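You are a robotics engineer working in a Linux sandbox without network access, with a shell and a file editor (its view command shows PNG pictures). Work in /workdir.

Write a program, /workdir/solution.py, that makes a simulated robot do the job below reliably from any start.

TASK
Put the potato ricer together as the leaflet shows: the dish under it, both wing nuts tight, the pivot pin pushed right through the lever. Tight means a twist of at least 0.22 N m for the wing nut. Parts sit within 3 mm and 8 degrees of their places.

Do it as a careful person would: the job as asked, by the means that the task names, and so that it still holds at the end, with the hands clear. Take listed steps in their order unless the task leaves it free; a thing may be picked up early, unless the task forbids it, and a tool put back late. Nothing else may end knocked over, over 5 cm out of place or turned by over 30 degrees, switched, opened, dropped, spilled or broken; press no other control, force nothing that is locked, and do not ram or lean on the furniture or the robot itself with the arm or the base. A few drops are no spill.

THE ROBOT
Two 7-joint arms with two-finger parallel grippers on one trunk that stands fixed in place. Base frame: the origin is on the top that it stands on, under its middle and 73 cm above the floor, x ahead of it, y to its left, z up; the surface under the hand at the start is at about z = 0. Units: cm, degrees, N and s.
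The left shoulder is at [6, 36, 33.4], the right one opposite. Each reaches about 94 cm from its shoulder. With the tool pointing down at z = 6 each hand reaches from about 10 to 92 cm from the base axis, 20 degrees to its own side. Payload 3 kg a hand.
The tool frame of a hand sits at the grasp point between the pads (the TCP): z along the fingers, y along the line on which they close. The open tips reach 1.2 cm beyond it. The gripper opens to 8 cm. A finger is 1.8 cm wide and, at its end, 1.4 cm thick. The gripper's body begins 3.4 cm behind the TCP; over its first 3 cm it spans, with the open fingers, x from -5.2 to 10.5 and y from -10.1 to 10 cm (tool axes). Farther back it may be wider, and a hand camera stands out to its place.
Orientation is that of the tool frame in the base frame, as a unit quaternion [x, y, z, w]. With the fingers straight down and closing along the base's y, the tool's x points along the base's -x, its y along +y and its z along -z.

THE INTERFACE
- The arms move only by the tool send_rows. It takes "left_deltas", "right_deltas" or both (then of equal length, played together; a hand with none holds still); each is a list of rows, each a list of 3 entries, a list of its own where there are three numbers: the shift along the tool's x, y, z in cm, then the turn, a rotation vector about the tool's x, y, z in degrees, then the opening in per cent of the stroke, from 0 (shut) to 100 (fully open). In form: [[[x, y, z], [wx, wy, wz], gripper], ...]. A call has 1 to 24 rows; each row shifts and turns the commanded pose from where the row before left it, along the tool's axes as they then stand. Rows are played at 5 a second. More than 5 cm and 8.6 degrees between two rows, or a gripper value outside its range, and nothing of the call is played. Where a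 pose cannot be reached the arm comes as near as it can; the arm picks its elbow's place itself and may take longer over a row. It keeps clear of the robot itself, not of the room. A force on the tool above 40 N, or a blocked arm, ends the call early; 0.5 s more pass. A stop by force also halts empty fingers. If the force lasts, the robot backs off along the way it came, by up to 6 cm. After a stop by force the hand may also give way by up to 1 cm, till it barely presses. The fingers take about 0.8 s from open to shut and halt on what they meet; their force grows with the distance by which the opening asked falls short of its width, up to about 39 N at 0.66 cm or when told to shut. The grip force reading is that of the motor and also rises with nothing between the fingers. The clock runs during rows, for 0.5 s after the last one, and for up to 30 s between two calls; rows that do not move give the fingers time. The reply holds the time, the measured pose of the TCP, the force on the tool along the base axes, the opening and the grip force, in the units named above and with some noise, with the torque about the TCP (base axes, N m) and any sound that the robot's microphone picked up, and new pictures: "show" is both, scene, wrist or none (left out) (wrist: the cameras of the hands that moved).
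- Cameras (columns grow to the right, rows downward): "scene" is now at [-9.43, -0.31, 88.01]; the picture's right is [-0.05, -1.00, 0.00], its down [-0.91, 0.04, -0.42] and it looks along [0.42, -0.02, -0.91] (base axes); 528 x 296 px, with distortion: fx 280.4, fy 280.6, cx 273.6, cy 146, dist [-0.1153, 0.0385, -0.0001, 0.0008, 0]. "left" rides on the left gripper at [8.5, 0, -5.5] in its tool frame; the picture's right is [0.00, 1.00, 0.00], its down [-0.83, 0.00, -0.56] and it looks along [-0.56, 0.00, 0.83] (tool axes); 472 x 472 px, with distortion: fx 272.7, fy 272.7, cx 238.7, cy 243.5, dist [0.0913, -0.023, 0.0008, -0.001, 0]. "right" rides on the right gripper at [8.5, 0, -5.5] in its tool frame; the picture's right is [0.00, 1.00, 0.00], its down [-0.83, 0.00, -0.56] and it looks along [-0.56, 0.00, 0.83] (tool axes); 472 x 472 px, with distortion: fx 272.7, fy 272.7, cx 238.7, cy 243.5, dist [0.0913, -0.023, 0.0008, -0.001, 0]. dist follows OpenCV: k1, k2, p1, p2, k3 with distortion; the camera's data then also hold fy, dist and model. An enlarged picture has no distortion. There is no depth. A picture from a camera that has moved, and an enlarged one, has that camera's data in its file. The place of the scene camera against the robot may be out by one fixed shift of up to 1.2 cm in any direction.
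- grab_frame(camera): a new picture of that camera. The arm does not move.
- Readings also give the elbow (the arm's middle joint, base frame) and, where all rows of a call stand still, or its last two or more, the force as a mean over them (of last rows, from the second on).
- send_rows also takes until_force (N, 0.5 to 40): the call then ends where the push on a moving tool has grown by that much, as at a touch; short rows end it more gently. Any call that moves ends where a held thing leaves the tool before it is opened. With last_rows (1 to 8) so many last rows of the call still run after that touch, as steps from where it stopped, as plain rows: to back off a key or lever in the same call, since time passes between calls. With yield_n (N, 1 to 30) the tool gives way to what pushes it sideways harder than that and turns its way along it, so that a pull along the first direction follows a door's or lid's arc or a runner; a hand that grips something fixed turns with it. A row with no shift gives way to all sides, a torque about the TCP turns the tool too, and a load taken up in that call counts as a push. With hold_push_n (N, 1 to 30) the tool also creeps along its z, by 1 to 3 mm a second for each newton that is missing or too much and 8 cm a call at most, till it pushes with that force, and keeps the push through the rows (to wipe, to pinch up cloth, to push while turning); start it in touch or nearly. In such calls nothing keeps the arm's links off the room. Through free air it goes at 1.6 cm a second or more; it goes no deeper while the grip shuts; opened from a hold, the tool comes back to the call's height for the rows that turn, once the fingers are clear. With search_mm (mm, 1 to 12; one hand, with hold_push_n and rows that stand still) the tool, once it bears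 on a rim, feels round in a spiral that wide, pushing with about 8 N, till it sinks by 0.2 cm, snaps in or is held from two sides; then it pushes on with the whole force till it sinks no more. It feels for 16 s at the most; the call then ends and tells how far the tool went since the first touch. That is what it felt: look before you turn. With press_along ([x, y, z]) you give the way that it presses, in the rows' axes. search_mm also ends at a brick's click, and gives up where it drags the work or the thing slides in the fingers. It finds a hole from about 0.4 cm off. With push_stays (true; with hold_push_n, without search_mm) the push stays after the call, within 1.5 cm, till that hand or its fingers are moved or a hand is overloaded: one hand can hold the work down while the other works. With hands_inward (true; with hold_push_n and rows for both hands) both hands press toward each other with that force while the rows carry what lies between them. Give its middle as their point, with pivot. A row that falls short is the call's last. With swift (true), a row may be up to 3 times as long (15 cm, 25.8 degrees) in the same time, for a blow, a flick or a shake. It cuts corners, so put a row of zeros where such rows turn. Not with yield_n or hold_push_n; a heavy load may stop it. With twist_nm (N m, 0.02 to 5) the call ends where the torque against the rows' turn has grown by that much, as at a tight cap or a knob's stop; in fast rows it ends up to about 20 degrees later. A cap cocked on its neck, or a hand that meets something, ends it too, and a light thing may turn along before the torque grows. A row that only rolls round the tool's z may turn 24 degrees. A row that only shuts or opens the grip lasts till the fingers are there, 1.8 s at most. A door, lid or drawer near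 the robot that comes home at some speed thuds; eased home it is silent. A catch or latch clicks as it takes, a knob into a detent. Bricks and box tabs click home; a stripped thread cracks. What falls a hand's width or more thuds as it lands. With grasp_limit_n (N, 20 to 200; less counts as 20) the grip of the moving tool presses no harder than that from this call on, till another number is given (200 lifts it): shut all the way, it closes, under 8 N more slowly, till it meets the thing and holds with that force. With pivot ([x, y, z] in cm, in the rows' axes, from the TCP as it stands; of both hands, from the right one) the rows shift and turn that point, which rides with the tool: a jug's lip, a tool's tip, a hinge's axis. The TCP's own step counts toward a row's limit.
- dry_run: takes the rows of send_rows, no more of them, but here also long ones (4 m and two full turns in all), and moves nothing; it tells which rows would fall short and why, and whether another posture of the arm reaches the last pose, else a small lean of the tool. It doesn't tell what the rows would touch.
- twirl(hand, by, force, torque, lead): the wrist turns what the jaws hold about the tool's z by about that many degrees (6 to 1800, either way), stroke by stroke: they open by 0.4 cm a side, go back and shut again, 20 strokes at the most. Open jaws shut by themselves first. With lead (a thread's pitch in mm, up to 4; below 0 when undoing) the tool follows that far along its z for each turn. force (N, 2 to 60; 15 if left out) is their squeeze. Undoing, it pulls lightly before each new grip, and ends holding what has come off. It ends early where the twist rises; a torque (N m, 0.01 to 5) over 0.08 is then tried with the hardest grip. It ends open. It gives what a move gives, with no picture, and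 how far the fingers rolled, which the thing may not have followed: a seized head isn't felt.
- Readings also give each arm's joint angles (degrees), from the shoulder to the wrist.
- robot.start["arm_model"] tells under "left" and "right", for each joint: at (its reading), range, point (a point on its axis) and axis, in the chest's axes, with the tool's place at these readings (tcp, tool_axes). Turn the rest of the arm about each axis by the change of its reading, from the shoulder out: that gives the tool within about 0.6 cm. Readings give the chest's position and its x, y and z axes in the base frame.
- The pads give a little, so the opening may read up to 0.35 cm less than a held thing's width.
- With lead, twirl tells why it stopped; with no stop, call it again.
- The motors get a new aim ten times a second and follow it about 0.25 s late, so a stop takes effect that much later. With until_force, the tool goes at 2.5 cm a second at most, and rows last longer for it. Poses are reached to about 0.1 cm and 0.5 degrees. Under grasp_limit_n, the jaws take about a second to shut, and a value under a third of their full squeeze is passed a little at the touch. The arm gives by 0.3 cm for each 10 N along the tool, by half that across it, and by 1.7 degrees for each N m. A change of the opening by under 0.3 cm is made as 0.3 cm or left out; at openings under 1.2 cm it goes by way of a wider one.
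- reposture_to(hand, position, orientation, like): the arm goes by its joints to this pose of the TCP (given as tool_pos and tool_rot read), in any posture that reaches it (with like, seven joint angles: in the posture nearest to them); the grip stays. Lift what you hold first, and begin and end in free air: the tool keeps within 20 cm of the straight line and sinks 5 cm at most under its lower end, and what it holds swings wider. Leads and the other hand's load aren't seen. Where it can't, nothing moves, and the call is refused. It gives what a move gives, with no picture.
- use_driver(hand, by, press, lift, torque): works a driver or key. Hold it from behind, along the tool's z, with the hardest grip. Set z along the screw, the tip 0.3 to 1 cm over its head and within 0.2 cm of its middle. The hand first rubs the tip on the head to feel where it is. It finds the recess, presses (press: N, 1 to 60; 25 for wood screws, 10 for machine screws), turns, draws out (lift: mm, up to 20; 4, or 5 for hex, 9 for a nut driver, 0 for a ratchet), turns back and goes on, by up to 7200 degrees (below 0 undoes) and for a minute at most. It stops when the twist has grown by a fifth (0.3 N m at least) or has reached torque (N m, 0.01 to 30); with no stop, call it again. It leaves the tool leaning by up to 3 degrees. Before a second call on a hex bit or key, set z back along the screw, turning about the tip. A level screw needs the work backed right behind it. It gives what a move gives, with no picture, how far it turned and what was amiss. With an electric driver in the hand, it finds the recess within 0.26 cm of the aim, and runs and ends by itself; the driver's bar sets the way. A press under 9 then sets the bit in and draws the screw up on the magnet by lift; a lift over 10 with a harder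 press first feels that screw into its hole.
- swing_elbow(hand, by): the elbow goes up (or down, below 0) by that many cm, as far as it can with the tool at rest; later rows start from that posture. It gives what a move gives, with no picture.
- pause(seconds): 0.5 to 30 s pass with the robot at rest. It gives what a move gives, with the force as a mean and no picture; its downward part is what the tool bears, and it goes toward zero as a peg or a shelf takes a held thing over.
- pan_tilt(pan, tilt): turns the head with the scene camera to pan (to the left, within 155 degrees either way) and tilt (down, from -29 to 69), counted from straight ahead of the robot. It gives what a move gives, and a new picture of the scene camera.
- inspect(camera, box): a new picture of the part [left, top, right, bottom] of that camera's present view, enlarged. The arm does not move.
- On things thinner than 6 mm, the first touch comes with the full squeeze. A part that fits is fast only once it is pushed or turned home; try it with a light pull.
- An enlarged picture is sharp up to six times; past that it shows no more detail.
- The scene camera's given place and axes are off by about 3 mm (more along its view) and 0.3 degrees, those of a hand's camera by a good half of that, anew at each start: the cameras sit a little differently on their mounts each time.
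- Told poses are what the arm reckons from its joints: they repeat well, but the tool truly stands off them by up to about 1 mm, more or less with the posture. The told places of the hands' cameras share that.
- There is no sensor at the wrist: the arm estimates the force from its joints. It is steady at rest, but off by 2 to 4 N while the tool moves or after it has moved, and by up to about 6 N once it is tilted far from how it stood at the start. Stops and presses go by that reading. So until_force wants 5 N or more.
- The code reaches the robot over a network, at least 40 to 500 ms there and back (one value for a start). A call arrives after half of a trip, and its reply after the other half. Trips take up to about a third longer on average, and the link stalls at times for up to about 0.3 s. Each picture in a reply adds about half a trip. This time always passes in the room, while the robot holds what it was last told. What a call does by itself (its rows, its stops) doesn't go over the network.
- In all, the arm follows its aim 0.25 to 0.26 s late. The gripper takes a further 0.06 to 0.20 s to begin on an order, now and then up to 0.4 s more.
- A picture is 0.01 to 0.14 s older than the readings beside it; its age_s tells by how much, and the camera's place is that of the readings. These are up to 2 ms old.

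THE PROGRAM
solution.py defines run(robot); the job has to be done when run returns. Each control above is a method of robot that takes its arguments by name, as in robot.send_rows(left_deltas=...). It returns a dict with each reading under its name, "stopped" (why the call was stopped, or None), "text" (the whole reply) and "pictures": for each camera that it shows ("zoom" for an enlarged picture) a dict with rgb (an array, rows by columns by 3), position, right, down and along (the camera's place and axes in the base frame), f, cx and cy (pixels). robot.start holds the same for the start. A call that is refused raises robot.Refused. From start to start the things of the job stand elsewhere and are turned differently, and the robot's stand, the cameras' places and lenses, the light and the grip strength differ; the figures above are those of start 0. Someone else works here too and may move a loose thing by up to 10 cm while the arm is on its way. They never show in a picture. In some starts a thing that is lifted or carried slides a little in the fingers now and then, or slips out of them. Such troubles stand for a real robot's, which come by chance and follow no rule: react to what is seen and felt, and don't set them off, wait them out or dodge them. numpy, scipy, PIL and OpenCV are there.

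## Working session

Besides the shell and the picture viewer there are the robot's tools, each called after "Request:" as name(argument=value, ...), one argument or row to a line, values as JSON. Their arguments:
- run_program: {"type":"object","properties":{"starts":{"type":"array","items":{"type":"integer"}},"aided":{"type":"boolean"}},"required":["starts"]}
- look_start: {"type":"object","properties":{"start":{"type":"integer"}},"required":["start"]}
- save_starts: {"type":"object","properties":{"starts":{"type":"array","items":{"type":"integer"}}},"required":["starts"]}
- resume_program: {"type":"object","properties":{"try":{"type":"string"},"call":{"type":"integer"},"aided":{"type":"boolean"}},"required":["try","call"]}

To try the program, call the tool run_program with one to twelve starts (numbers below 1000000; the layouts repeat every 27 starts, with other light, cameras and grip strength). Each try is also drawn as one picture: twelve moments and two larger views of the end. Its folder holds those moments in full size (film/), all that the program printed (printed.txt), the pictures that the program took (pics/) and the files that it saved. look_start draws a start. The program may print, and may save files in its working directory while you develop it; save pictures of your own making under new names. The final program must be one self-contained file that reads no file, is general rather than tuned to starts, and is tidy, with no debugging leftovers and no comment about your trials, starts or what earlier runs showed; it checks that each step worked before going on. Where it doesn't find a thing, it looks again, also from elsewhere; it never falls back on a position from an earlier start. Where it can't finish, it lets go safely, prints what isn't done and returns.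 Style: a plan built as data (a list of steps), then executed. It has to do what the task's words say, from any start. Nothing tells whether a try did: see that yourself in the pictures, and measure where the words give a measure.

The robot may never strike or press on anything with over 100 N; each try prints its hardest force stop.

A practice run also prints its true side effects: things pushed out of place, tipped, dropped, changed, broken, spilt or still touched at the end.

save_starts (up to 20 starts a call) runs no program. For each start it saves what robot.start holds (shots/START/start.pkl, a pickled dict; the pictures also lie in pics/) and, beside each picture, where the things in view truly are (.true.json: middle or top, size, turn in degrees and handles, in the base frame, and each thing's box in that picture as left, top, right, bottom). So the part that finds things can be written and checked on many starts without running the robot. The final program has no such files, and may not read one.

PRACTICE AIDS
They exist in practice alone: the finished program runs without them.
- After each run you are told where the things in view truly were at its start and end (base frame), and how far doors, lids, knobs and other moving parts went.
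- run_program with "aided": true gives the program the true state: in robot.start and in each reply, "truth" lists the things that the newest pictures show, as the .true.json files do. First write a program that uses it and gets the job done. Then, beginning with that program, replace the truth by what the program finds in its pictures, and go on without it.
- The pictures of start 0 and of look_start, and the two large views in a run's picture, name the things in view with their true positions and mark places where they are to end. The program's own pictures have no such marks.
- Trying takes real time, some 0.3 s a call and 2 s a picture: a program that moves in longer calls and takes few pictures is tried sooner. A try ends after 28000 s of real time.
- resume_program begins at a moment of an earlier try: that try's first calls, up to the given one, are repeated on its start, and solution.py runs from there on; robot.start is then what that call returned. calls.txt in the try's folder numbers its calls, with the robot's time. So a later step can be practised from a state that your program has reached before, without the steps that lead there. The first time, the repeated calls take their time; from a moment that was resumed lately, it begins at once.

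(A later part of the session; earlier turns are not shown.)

View /workdir/tmp/a.png

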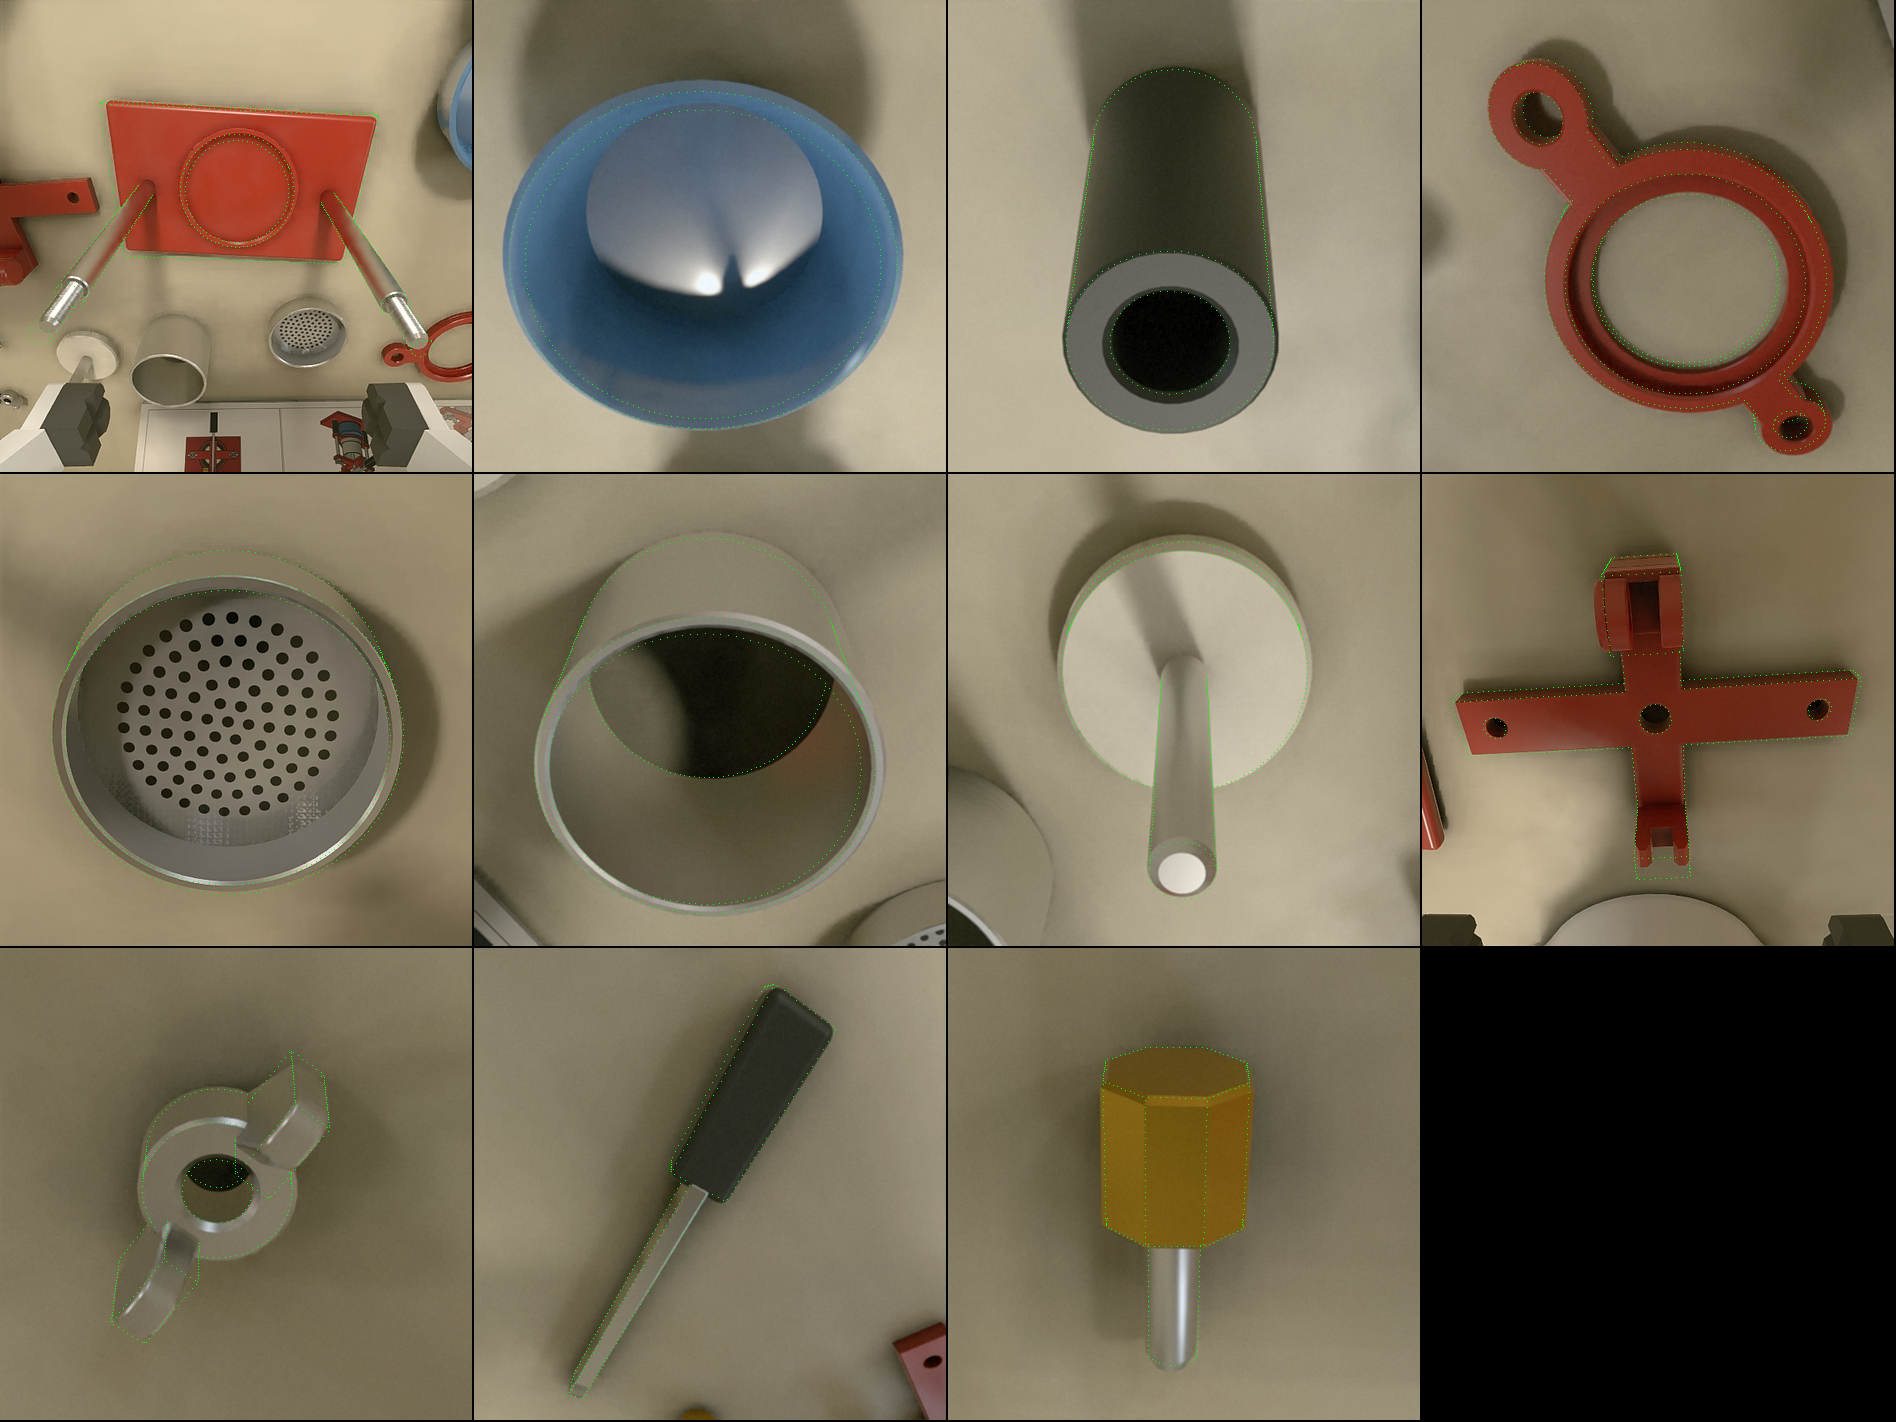

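```bash
cd /workdir; ls; ls dev dev/src; wc -l dev/src/*; cat dev/src/a_geometry.py dev/src/b_models.py
```

```text
__pycache__
dev
pics
runs
shots
solution.py
start0
tmp
dev:
L.py
build.sh
d1.py
e1.py
e2.py
e3.py
e4.py
e5.py
e6.py
e7.py
e8.py
e9.py
fake.py
kin0.py
last.sh
meas.py
mont.py
rec.py
src
t1.py
x_asm.py
x_lib.py
x_more.py

dev/src:
a_geometry.py
b_models.py
c_arm.py
d_space.py
e_view.py
g_robot.py
  228 dev/src/a_geometry.py
   38 dev/src/b_models.py
   96 dev/src/c_arm.py
  195 dev/src/d_space.py
  171 dev/src/e_view.py
  113 dev/src/g_robot.py
  841 total
"""Assemble the potato ricer. Lengths are in cm, angles in degrees, poses are 4 x 4 matrices."""
import itertools

import cv2
import numpy as np
from scipy.spatial import cKDTree
from scipy.spatial.transform import Rotation

X, Y, Z = np.eye(3)


class Trouble(Exception):
    """A step did not go as planned."""


# ---------------------------------------------------------------- poses

def rotation(axis, degrees):
    """Rotation matrices about one axis, for an angle or an array of angles."""
    angle = np.radians(degrees)[..., None, None]
    cross = np.cross(np.eye(3), axis)
    return np.eye(3) + np.sin(angle) * cross + (1 - np.cos(angle)) * (cross @ cross)


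def frame(position=(0, 0, 0), axes=np.eye(3)):
    pose = np.eye(4)
    pose[:3, :3], pose[:3, 3] = axes, position
    return pose


def shift(x=0.0, y=0.0, z=0.0):
    return frame((x, y, z))


def turn(axis, degrees):
    return frame(axes=rotation(axis, degrees))


def flat(x, y, yaw=0.0, z=0.0):
    """An upright pose."""
    return frame((x, y, z), rotation(Z, yaw))


def twist(step):
    """The pose for a shift and a rotation vector."""
    return frame(step[:3], Rotation.from_rotvec(step[3:], degrees=True).as_matrix())


def untwist(pose):
    return np.r_[pose[:3, 3], Rotation.from_matrix(pose[:3, :3]).as_rotvec(degrees=True)]


def inverse(pose):
    return frame(-pose[:3, :3].T @ pose[:3, 3], pose[:3, :3].T)


def carry(pose, points):
    return points @ pose[:3, :3].T + pose[:3, 3]


def yaw_of(pose):
    return np.degrees(np.arctan2(pose[1, 0], pose[0, 0]))


def tilt_of(pose):
    return np.degrees(np.arccos(np.clip(pose[2, 2], -1, 1)))


def length(vectors):
    return np.linalg.norm(vectors, axis=-1)


def unit(vectors):
    return vectors / np.maximum(length(vectors), 1e-9)[..., None]


def apart(first, second):
    """Distance and angle between two poses."""
    step = untwist(inverse(first) @ second)
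    return length(step[:3]), length(step[3:])


def between(first, second, share):
    return first @ twist(untwist(inverse(first) @ second) * share)


def spaced(low, high, step):
    """The middles of equal pieces, each no longer than step."""
    count = max(1, int(np.ceil(abs(high - low) / step)))
    return low + (np.arange(count) + 0.5) * (high - low) / count


def grid(*ranges):
    return np.stack(np.meshgrid(*ranges, indexing="ij"), -1).reshape(-1, len(ranges))


def segment(start, end, step):
    """Points along a straight edge, each with the edge's direction."""
    start, end = np.asarray(start, float), np.asarray(end, float)
    size = max(length(end - start), 1e-9)
    points = start + spaced(0, size, step)[:, None] * (end - start) / size
    return np.hstack([points, np.broadcast_to((end - start) / size, points.shape)])


def circle(radius, height, step):
    angle = spaced(0, 2 * np.pi, min(step / radius, 0.5))
    cos, sin, zero = np.cos(angle), np.sin(angle), 0 * angle
    return np.stack([radius * cos, radius * sin, zero + height, -sin, cos, zero], -1)


def clip_rays(start, way, normals, limits):
    """The stretch of each ray start + t * way, t in 0..1, that lies behind all the planes."""
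    rate = way @ normals.T
    rate = np.where(np.abs(rate) < 1e-9, 1e-9, rate)
    cut = (limits - start @ normals.T) / rate
    return (np.where(rate < 0, cut, 0).max(-1).clip(0), np.where(rate > 0, cut, 1).min(-1).clip(None, 1))


# ---------------------------------------------------------------- shapes

class Prism:
    """A convex outline, counter-clockwise, drawn out along z."""

    def __init__(self, outline, bottom, top, paint, pose=np.eye(4)):
        self.corners = np.array(outline, float)
        self.bottom, self.top, self.paint, self.pose = bottom, top, paint, pose
        sides = unit(np.roll(self.corners, -1, 0) - self.corners)
        walls = np.c_[sides[:, 1], -sides[:, 0], 0 * sides[:, 0]]
        self.normals = np.vstack([walls, Z, -Z])
        self.limits = np.r_[(walls[:, :2] * self.corners).sum(1), top, -bottom]

    def edges(self, eye, step):
        found = []
        for (x, y), (u, v) in zip(self.corners, np.roll(self.corners, -1, 0)):
            found += [segment((x, y, z), (u, v, z), step) for z in (self.bottom, self.top)]
            found.append(segment((x, y, self.bottom), (x, y, self.top), step))
        return np.vstack(found)

    def hit(self, start, way, grow):
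        first, last = clip_rays(start, way, self.normals, self.limits + grow)
        return first <= last

    def skin(self, step):
        low, high = self.corners.min(0), self.corners.max(0)
        cap = grid(spaced(low[0], high[0], step), spaced(low[1], high[1], step), [self.top])
        rim = self.edges(None, step)[:, :3]
        rim = rim[rim[:, 2] == self.top]
        walls = [rim - Z * drop for drop in spaced(0, self.top - self.bottom, step)]
        return np.vstack([cap[self.hit(cap, 0 * cap, 0.01)], rim] + walls)


class Tube:
    """A cylinder about z, hollow if it has an inner radius, widening by flare for each cm up."""

    def __init__(self, inner, outer, bottom, top, paint, pose=np.eye(4), flare=0.0):
        self.inner, self.outer, self.bottom, self.top = inner, outer, bottom, top
        self.paint, self.pose, self.flare = paint, pose, flare

    def widening(self, z):
        return self.flare * (z - self.bottom)

    def edges(self, eye, step):
        found = [circle(radius + self.widening(z), z, step)
                 for radius in {self.inner, self.outer} - {0} for z in (self.bottom, self.top)]
        share = (self.outer + self.widening(eye[2])) / max(length(eye[:2]), 1e-6)
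        for side in (-1, 1) if abs(share) < 1 else ():
            angle = np.arctan2(eye[1], eye[0]) + side * np.arccos(share)
            ray = np.array([np.cos(angle), np.sin(angle), 0])
            ends = [ray * (self.outer + self.widening(z)) + Z * z for z in (self.bottom, self.top)]
            found.append(segment(*ends, step))
        return np.vstack(found)

    def hit(self, start, way, grow):
        first, last = clip_rays(start, way, np.array([Z, -Z]), np.array([self.top, -self.bottom]) + grow)
        nearest = -(start * way)[:, :2].sum(1) / np.maximum((way[:, :2] ** 2).sum(1), 1e-9)
        points = start + np.array([first, last, np.clip(nearest, first, last)])[..., None] * way
        radius = length(points[..., :2]) - self.widening(points[..., 2])
        return ((first <= last) & (radius.min(0) <= self.outer + grow)
                & (radius.max(0) >= (self.inner - grow if self.inner else 0)))

    def skin(self, step):
        rings = [(self.outer + self.widening(z), z) for z in spaced(self.bottom, self.top, step)]
        rings += [(radius + self.widening(self.top), self.top) for radius in spaced(self.inner, self.outer, step)]
        return np.vstack([circle(radius, z, step)[:, :3] for radius, z in rings])


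def block(xs, ys, zs, paint=None, pose=np.eye(4)):
    return Prism([(xs[0], ys[0]), (xs[1], ys[0]), (xs[1], ys[1]), (xs[0], ys[1])], *zs, paint, pose)


def octagon(width, bottom, top, paint, pose=np.eye(4)):
    angle = np.radians(22.5 + 45 * np.arange(8))
    return Prism(np.c_[np.cos(angle), np.sin(angle)] * width / 2 / np.cos(angle[0]), bottom, top, paint, pose)


def touches(shapes, start, way, grow):
    """Which of the rays start + t * way, t in 0..1, meet one of the shapes, grown by grow."""
    met = np.zeros(len(start), bool)
    for shape in shapes:
        met |= shape.hit(carry(inverse(shape.pose), start), way @ shape.pose[:3, :3], grow)
    return met


class Model:
    """The shapes of a part in its own frame, and the rims of its holes as (radius, pose)."""

    def __init__(self, shapes, holes=(), symmetry=1):
        self.shapes, self.holes, self.symmetry = shapes, holes, symmetry
        self.cloud = np.vstack([carry(shape.pose, shape.skin(0.7)) for shape in shapes])
        self.low, self.high = self.cloud.min(0), self.cloud.max(0)
        self.middle = (self.low + self.high) / 2
        self.radius = length(self.cloud[:, :2]).max()

    def edges(self, eye, step):
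        """Points and directions of the edges that can be seen from eye."""
        found = [(pose, circle(radius, 0, step), ()) for radius, pose in self.holes]
        found += [(shape.pose, shape.edges(carry(inverse(shape.pose), eye), step),
                   [other for other in self.shapes if other is not shape]) for shape in self.shapes]
        points, directions = [], []
        for pose, edge, others in found:
            where = carry(pose, edge[:, :3])
            bare = ~touches(others, where, 0 * where, 0.015)
            points.append(where[bare])
            directions.append(edge[bare, 3:] @ pose[:3, :3].T)
        points, directions = np.vstack(points), np.vstack(directions)
        seen = ~touches(self.shapes, points, eye - points, -0.02)
        return points[seen], directions[seen]


# ---------------------------------------------------------------- the kit

POST = 7.0
SHOULDER_HEIGHT = 15.8
STUD_HEIGHT = 18.4
PIVOT = np.array([0.0, 5.0, 3.6])
ALONG_X = turn(Y, 90)
POSTS = [shift(-POST), shift(POST)]

MODELS = {
    "stand": Model(
        [block((-9.5, 9.5), (-5.75, 5.75), (0, 1.5), "red"), Tube(3.9, 4.3, 1.5, 1.9, "red")]
        + [Tube(0, 0.6, 1.5, SHOULDER_HEIGHT, "steel", post) for post in POSTS]
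        + [Tube(0, 0.4, SHOULDER_HEIGHT, STUD_HEIGHT, "steel", post) for post in POSTS], symmetry=2),
    "dish": Model([Tube(3.45, 3.85, 0, 4.3, "blue", flare=0.267), Tube(0, 3.8, 0, 0.4, "blue")], symmetry=0),
    "spacer": Model([Tube(0.68, 1.18, 0, 5.5, "black")], symmetry=0),
    "cradle": Model(
        [Tube(4.1, 4.8, 0, 1, "red"), Tube(3.3, 4.2, 0, 0.3, "red")]
        + [Tube(0.68, 1.4, 0, 1, "red", post) for post in POSTS]
        + [block(xs, (-0.8, 0.8), (0, 1), "red") for xs in ((-6, -4.6), (4.6, 6))], symmetry=2),
    "sieve": Model([Tube(3.7, 4.0, 0, 2, "steel"), Tube(0, 3.9, 0, 0.2, "steel")], symmetry=0),
    "barrel": Model([Tube(3.35, 3.65, 0, 6, "steel")], symmetry=0),
    "plunger": Model([Tube(0, 3.25, 0, 1, "white"), Tube(0, 0.6, 1, 10.9, "steel")], symmetry=0),
    "bridge": Model(
        [block((-8.5, 8.5), (-1.3, 1.3), (0, 1), "red"), block((-1.15, 1.15), (-5.7, 6.0), (0, 1), "red"),
         block((-1.15, 1.15), (-5.7, -4.5), (1, 4.8), "red"), block((-1.15, 1.15), (4, 6.3), (1, 4.8), "red")],
        [(0.68, shift(z=1))] + [(0.48, post @ shift(z=1)) for post in POSTS]),
    "nut": Model(
        [Tube(0.43, 0.92, 0, 1, "steel")]
        + [block(xs, (-0.25, 0.25), (0.4, 2), "steel") for xs in ((-1.8, -0.7), (0.7, 1.8))], symmetry=2),
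    "lever": Model([block((-1.25, 1.25), (-9.95, -3.3), (0, 1.8), "black"),
                    block((-0.4, 0.4), (-3.3, 9.95), (0, 1.8), "steel")]),
    "pin": Model([octagon(2, 0, 2.2, "brass", shift(z=1) @ ALONG_X),
                  Tube(0, 0.39, -2.4, 0, "steel", shift(z=1) @ ALONG_X)]),
    "leaflet": Model([block((-21, 21), (0, 30.5), (0, 0.3), "white", turn(X, 60))]),
}
```

```bash
cd /workdir; cat dev/src/c_arm.py dev/src/d_space.py
```

```text
# ---------------------------------------------------------------- the arms' geometry

SIDES = ("left", "right")
MIRROR = {"left": np.array([1.0, -1.0, 1.0]), "right": np.ones(3)}
SHOULDER = np.array([6.0, -36.0, 33.4])
UPPER_ARM = np.array([8.25, 0, 31.6])
FOREARM = np.array([-8.25, 0, 38.4])
WRIST = np.array([-8.8, 0, 20.7])
JOINT_LOW = np.array([-164, -99, -164, 6, -164, -33, -209.0])
JOINT_HIGH = np.array([164, 99, 164, 174, 164, 179, 119.0])
FULL_OPENING = 8.0
DOWN = turn(Y, 180)
MOUNT = frame((8.5, 0, -5.5), np.array([[0, 1, 0], [-0.8268, 0, -0.5625], [-0.5625, 0, 0.8268]]).T)

# Balls that cover each link, as (x, y, z, radius) in the link's frame.
LINK_BALLS = [np.array(balls, float) for balls in (
    [(0, 0, -30, 10), (0, 0, -21, 7.5), (0, 0, -11, 7.5), (0, -6.5, -2, 7), (0, 6.5, -2, 7)],
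    [(0, -3, 8, 7), (0, 3, 8, 7), (0, 0, 17, 6.5)],
    [(-5, -2, -7, 7), (-5, 2, -7, 7), (0, -5.5, 0, 6.5), (0, 5.5, 0, 6.5)],
    [(-6, -2, 5, 7), (-6, 2, 5, 7), (-8.25, 0, 14, 6.5)],
    [(0, -2, -17, 6.5), (0, 2, -17, 6.5), (0, -6, -9, 5.5), (0, 6, -9, 5.5), (0, -7, 0, 5.5), (0, 7, 0, 5.5)],
    [(0, 0, 0, 6), (-8.8, 0, -2, 6), (-8.8, 0, 5, 5.5)],
    [(0, -6, -7, 5.5), (0, 6, -7, 5.5), (0, 0, -7, 6), (8.5, 0, -7, 3), (0, -3.5, -1, 4), (0, 3.5, -1, 4)])]
BALL_RADII = np.vstack(LINK_BALLS)[:, 3]
COLUMN, LIMB, FOREARM_BALLS = slice(0, 8), slice(8, -6), slice(15, -6)
HAND_BOXES = [((-2.1, 2.1), (-10.2, 10.2), (-5, -3.4)), ((-3.2, 3.2), (-10.3, 10.3), (-10.5, -5)),
              ((-5.3, 0), (-1.8, 1.8), (-8, -4.3)), ((7.6, 10.9), (-1.5, 1.5), (-8.2, -4.7)),
              ((3, 8.5), (-1.2, 1.2), (-10, -6.3)), ((-4.5, 4.5), (-4.5, 4.5), (-17, -10.5)),
              ((-2.5, 2.5), (-10, 10), (-15.7, -11.3))]
FINGER_BOXES = [(0.95, 1.45, (-0.7, 1.2)), (1.05, 2.0, (-1.5, -0.7)), (1.1, 2.7, (-3.4, -1.5))]
MAST = np.array([(0, 0, 0, 5), (-4, 0, 6, 4), (4, 0, 6, 4), (-4, 0, 11, 4), (4, 0, 11, 4)]
                + [(0, 0, z, 3) for z in range(15, 80, 3)] + [(-4, 0, 88, 11)], float)


def finger_boxes(opening):
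    return [((-half, half), sorted((side * opening / 2, side * (opening / 2 + thick))), zs)
            for side in (-1, 1) for half, thick, zs in FINGER_BOXES]


def link_frames(joints):
    """Origins and axes of the seven links of a right arm; the last is the tool frame."""
    axes = list(itertools.accumulate(
        (rotation(axis, joints[..., index]) for index, axis in enumerate((Z, Y, Z, Y, Z, Y, Z))), np.matmul))
    elbow = SHOULDER + axes[2] @ UPPER_ARM
    wrist = elbow + axes[3] @ FOREARM
    shoulder = np.broadcast_to(SHOULDER, elbow.shape)
    return [shoulder, shoulder, elbow, elbow, wrist, wrist, wrist + axes[5] @ WRIST], axes


def mirrored(side, pose):
    signs = np.r_[MIRROR[side], 1]
    return pose * signs * signs[:, None]


def tool_pose(side, joints):
    origins, axes = link_frames(joints)
    return mirrored(side, frame(origins[-1], axes[-1]))


def ball_centres(side, joints):
    return MIRROR[side] * np.concatenate(
        [origin[..., None, :] + balls[:, :3] @ np.swapaxes(axes, -1, -2)
         for origin, axes, balls in zip(*link_frames(joints), LINK_BALLS)], -2)


def joint_margin(joints):
    return np.minimum(joints - JOINT_LOW, JOINT_HIGH - joints).min(-1)


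def postures(side, pose, rolls=np.arange(-207.0, 119, 3)):
    """All the postures that reach a pose, sampled over the angle of the last joint."""
    pose = mirrored(side, pose)
    hand = pose[:3, :3] @ rotation(Z, -rolls)
    span = np.einsum("nij,ni->nj", hand, SHOULDER - pose[:3, 3] + hand @ WRIST)
    upper, fore = length(UPPER_ARM), length(FOREARM)
    cosine = (length(span) ** 2 - upper ** 2 - fore ** 2) / (2 * upper * fore)
    bend = np.degrees(np.arccos(cosine.clip(-1, 1)) + np.arctan2(UPPER_ARM[0], UPPER_ARM[2])
                      - np.arctan2(FOREARM[0], FOREARM[2]))
    back = -(FOREARM + UPPER_ARM @ rotation(Y, bend))
    sine = -span[:, 1] / back[:, 0]
    possible = (np.abs(cosine) < 1) & (np.abs(sine) <= 1)
    found = []
    for flip, lean in itertools.product((1, -1), repeat=2):
        cos = flip * np.sqrt(1 - sine.clip(-1, 1) ** 2)
        spin = np.degrees(np.arctan2(sine, cos))
        pitch = np.degrees(np.arctan2(back[:, 0] * cos, back[:, 2]) - np.arctan2(span[:, 0], span[:, 2]))
        pitch = (pitch + 90) % 360 - 90
        arm = hand @ rotation(Y, -pitch) @ rotation(Z, -spin) @ rotation(Y, -bend)
        first = np.degrees([np.arctan2(lean * arm[:, 1, 2], lean * arm[:, 0, 2]),
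                            lean * np.arccos(arm[:, 2, 2].clip(-1, 1)),
                            np.arctan2(lean * arm[:, 2, 1], -lean * arm[:, 2, 0])])
        found.append(np.c_[first.T, bend, spin, pitch, rolls][possible])
    found = np.vstack(found)
    return found[joint_margin(found) > 0]


# ---------------------------------------------------------------- room to move

REST = np.array([25.0, -78, -18, 132, -6, 135, 45])
HAND_MARGIN = 0.35
ARM_MARGIN = 1.5
ROUTE_MARGIN = 3.0
JOINT_MARGIN = 7.0
WALL_BEHIND_LEAFLET = 18.0


class Thing:
    """A part of the kit, and where it was last seen or put."""

    def __init__(self, name, pose):
        self.name, self.model, self.pose = name, MODELS[name], pose
        self.fitted = False

    def cloud(self):
        return carry(self.pose, self.model.cloud)

    def variants(self, step=15):
        """The turns about its own axis that leave the part as it is."""
        return [turn(Z, angle) for angle in range(0, 360, 360 // self.model.symmetry if self.model.symmetry else step)]


class Room:
    """What is known of the table and of the arms."""

    def __init__(self):
        self.things = []
        self.clutter = np.zeros((0, 3))
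        self.joints = {}

    def named(self, name):
        return [thing for thing in self.things if thing.name == name]

    def wall_gap(self, points):
        """The wall is taken to stand close behind the leaflet."""
        gaps = [WALL_BEHIND_LEAFLET - carry(inverse(leaflet.pose), points)[..., 1]
                for leaflet in self.named("leaflet")]
        return gaps[0] if gaps else np.full(points.shape[:-1], np.inf)

    def robot_balls(self, sides=SIDES):
        return np.vstack([MAST] + [np.c_[ball_centres(side, self.joints[side]), BALL_RADII] for side in sides])


def other(side):
    return SIDES[1 - SIDES.index(side)]


def ball_gap(centres, radii, others, other_radii):
    return (length(centres[..., :, None, :] - others[..., None, :, :]) - radii[:, None] - other_radii).min((-1, -2))


def box_gap(boxes, points):
    """Distance from each point to the nearest of some axis-parallel boxes."""
    boxes = np.array(boxes)
    return length(np.maximum(boxes[..., 0] - points[:, None], points[:, None] - boxes[..., 1]).clip(0)).min(1)


class Space:
    """The room that one arm has while the other one rests, or stays where it is."""

    def __init__(self, room, side, skip=(), other_rests=True):
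        self.room, self.side = room, side
        self.points = np.vstack([room.clutter, MAST[:1, :3]]
                                + [thing.cloud() for thing in room.things if thing not in skip])
        self.tree = cKDTree(self.points)
        joints = REST if other_rests else room.joints[other(side)]
        self.balls = np.vstack([MAST, np.c_[ball_centres(other(side), joints), BALL_RADII]])

    def point_gap(self, points):
        """Distance of points from the table, the wall and the things."""
        things = self.tree.query(points, distance_upper_bound=16)[0]
        return np.minimum(things, np.minimum(points[..., 2], self.room.wall_gap(points)))

    def hand_gap(self, pose, opening):
        boxes = HAND_BOXES + finger_boxes(opening)
        corners = carry(pose, np.array([list(itertools.product(*box)) for box in boxes]).reshape(-1, 3))
        near = self.points[self.tree.query_ball_point(carry(pose, -6 * Z), 19)]
        robot = box_gap(boxes, carry(inverse(pose), self.balls[:, :3])) - self.balls[:, 3]
        return min(box_gap(boxes, carry(inverse(pose), near)).min(initial=5), robot.min() - 1,
                   corners[:, 2].min() + HAND_MARGIN, self.room.wall_gap(corners).min())

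    def arm_gap(self, joints, whole=False):
        """Room left in each posture for the arm, or for the whole of arm and hand."""
        centres = ball_centres(self.side, joints)
        free, far = (slice(8, None), slice(15, None)) if whole else (LIMB, FOREARM_BALLS)
        room = (self.point_gap(centres[..., free, :]) - BALL_RADII[free]).min(-1)
        robot = ball_gap(centres[..., free, :], BALL_RADII[free], self.balls[:, :3], self.balls[:, 3])
        own = ball_gap(centres[..., far, :], BALL_RADII[far], centres[..., COLUMN, :], BALL_RADII[COLUMN])
        return np.minimum(room, np.minimum(robot, own + ARM_MARGIN))

    def own_hand_gap(self, pose, joints):
        """Room between the hand and its own arm's column, in each posture."""
        column = carry(inverse(pose), ball_centres(self.side, joints)[:, COLUMN].reshape(-1, 3))
        return (box_gap(HAND_BOXES, column).reshape(len(joints), -1) - BALL_RADII[COLUMN]).min(1)

    def follow(self, poses, opening, near=None):
        """The best postures in which to go through poses in straight lines: (cost, postures), or None."""
        chain, margin, gap = [], np.inf, np.inf
        for pose in poses:
            found = postures(self.side, pose)
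            found = found[joint_margin(found) > JOINT_MARGIN]
            if not len(found):
                return None
            if chain:
                jumps = length(chain[-1][:, None] - found)
                found = found[jumps.argmin(1)]
                size, angle = apart(poses[len(chain) - 1], pose)
                margin = np.where(jumps.min(1) < 20 + 5 * size + 1.5 * angle, margin, 0)
            chain.append(found)
            margin = np.minimum(margin, joint_margin(found))
        hand = min(self.hand_gap(pose, opening) for pose in poses)
        if hand < HAND_MARGIN:
            return None
        for pose, found in zip(poses, chain):
            gap = np.minimum(gap, np.minimum(self.arm_gap(found), self.own_hand_gap(pose, found)))
        first = chain[0]
        elbow = link_frames(first)[0][2][:, 2]
        cost = (np.clip(30 - margin, 0, None) ** 2 / 25 + np.clip(6 - gap, 0, None) ** 2 / 2
                + np.clip(52 - elbow, 0, None) / 2 + np.abs(first[:, [0, 2, 4]]).sum(1) / 30
                + 4 * np.clip(1.5 - hand, 0, None) ** 2)
        if near is not None:
            cost = cost + np.abs(first - near).max(1) / 30
        cost = np.where((margin > JOINT_MARGIN) & (gap > ARM_MARGIN), cost, np.inf)
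        best = cost.argmin()
        return (cost[best], [found[best] for found in chain]) if np.isfinite(cost[best]) else None

    def sweep_gap(self, joints, load):
        """Room left in each posture for the arm, the hand and the points of what it holds."""
        gap = self.arm_gap(joints, whole=True)
        if len(load):
            origins, axes = link_frames(joints)
            local = load * MIRROR[self.side]
            held = (origins[-1][:, None] + local @ np.swapaxes(axes[-1], 1, 2)) * MIRROR[self.side]
            column = ball_centres(self.side, joints)[:, COLUMN]
            none = np.zeros(len(load))
            gap = np.minimum.reduce([gap, self.point_gap(held).min(1), ball_gap(held, none, column, BALL_RADII[COLUMN]),
                                     ball_gap(held, none, self.balls[:, :3], self.balls[:, 3])])
        return gap

    def leg_is_clear(self, start, end, load):
        """Whether the joints can go straight from start to end, the tool staying near its own straight line."""
        travel = np.abs(end - start).max()
        share = np.linspace(0, 1, 3 + int(travel / 5))
        joints = start + share[:, None] * (end - start)
        tool = link_frames(joints)[0][-1]
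        straying = length(tool - tool[0] - share[:, None] * (tool[-1] - tool[0])).max()
        if straying > 16 or tool[:, 2].min() < min(tool[0, 2], tool[-1, 2]) - 3.5:
            return False
        gap = self.sweep_gap(joints, load)
        wanted = np.minimum(ROUTE_MARGIN, np.minimum(gap[0] + share * travel / 15,
                                                     gap[-1] + (1 - share) * travel / 15) - 0.3)
        return bool((gap >= wanted).all())

    def waypoints(self, start, end, load):
        """Postures in free air that lie roughly between two others."""
        found = [REST]
        base = SHOULDER * MIRROR[self.side]
        for share, rise, pull in itertools.product((0, 0.33, 0.67, 1), (0, 10, 20), (0, 0.4, 0.8)):
            joints = start + share * (end - start)
            pose = tool_pose(self.side, joints)
            out = (pose[:3, 3] - base) * (1, 1, 0)
            options = postures(self.side, frame(unit(out) * (45 - length(out)) * pull + rise * Z) @ pose)
            options = options[joint_margin(options) > JOINT_MARGIN]
            if len(options):
                found.append(options[length(options - joints).argmin()])
        found += [joints + share * (REST - joints) for joints in (start, end, (start + end) / 2) for share in (0.3, 0.6)]
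        found = np.array(found)
        return found[self.sweep_gap(found, load) > ROUTE_MARGIN]

    def route(self, start, end, load):
        """The postures by way of which the arm gets to end with the least travel."""
        nodes = np.vstack([start, end, self.waypoints(start, end, load)])
        price = np.abs(nodes[:, None] - nodes).max(-1) + 40
        checked = set()
        while True:
            cost, paths = price[0].copy(), [[0, node] for node in range(len(nodes))]
            for _ in range(3):
                through = cost[:, None] + price
                paths = [paths[via] + [node] if through[via, node] < cost[node] else paths[node]
                         for node, via in enumerate(through.argmin(0))]
                cost = np.minimum(cost, through.min(0))
            if not np.isfinite(cost[1]):
                raise Trouble(f"no free way for the {self.side} arm")
            for leg in zip(paths[1], paths[1][1:]):
                if leg not in checked and not self.leg_is_clear(*nodes[list(leg)], load):
                    price[leg] = np.inf
                    break
                checked.add(leg)
            else:
                return nodes[paths[1][1:]]
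```

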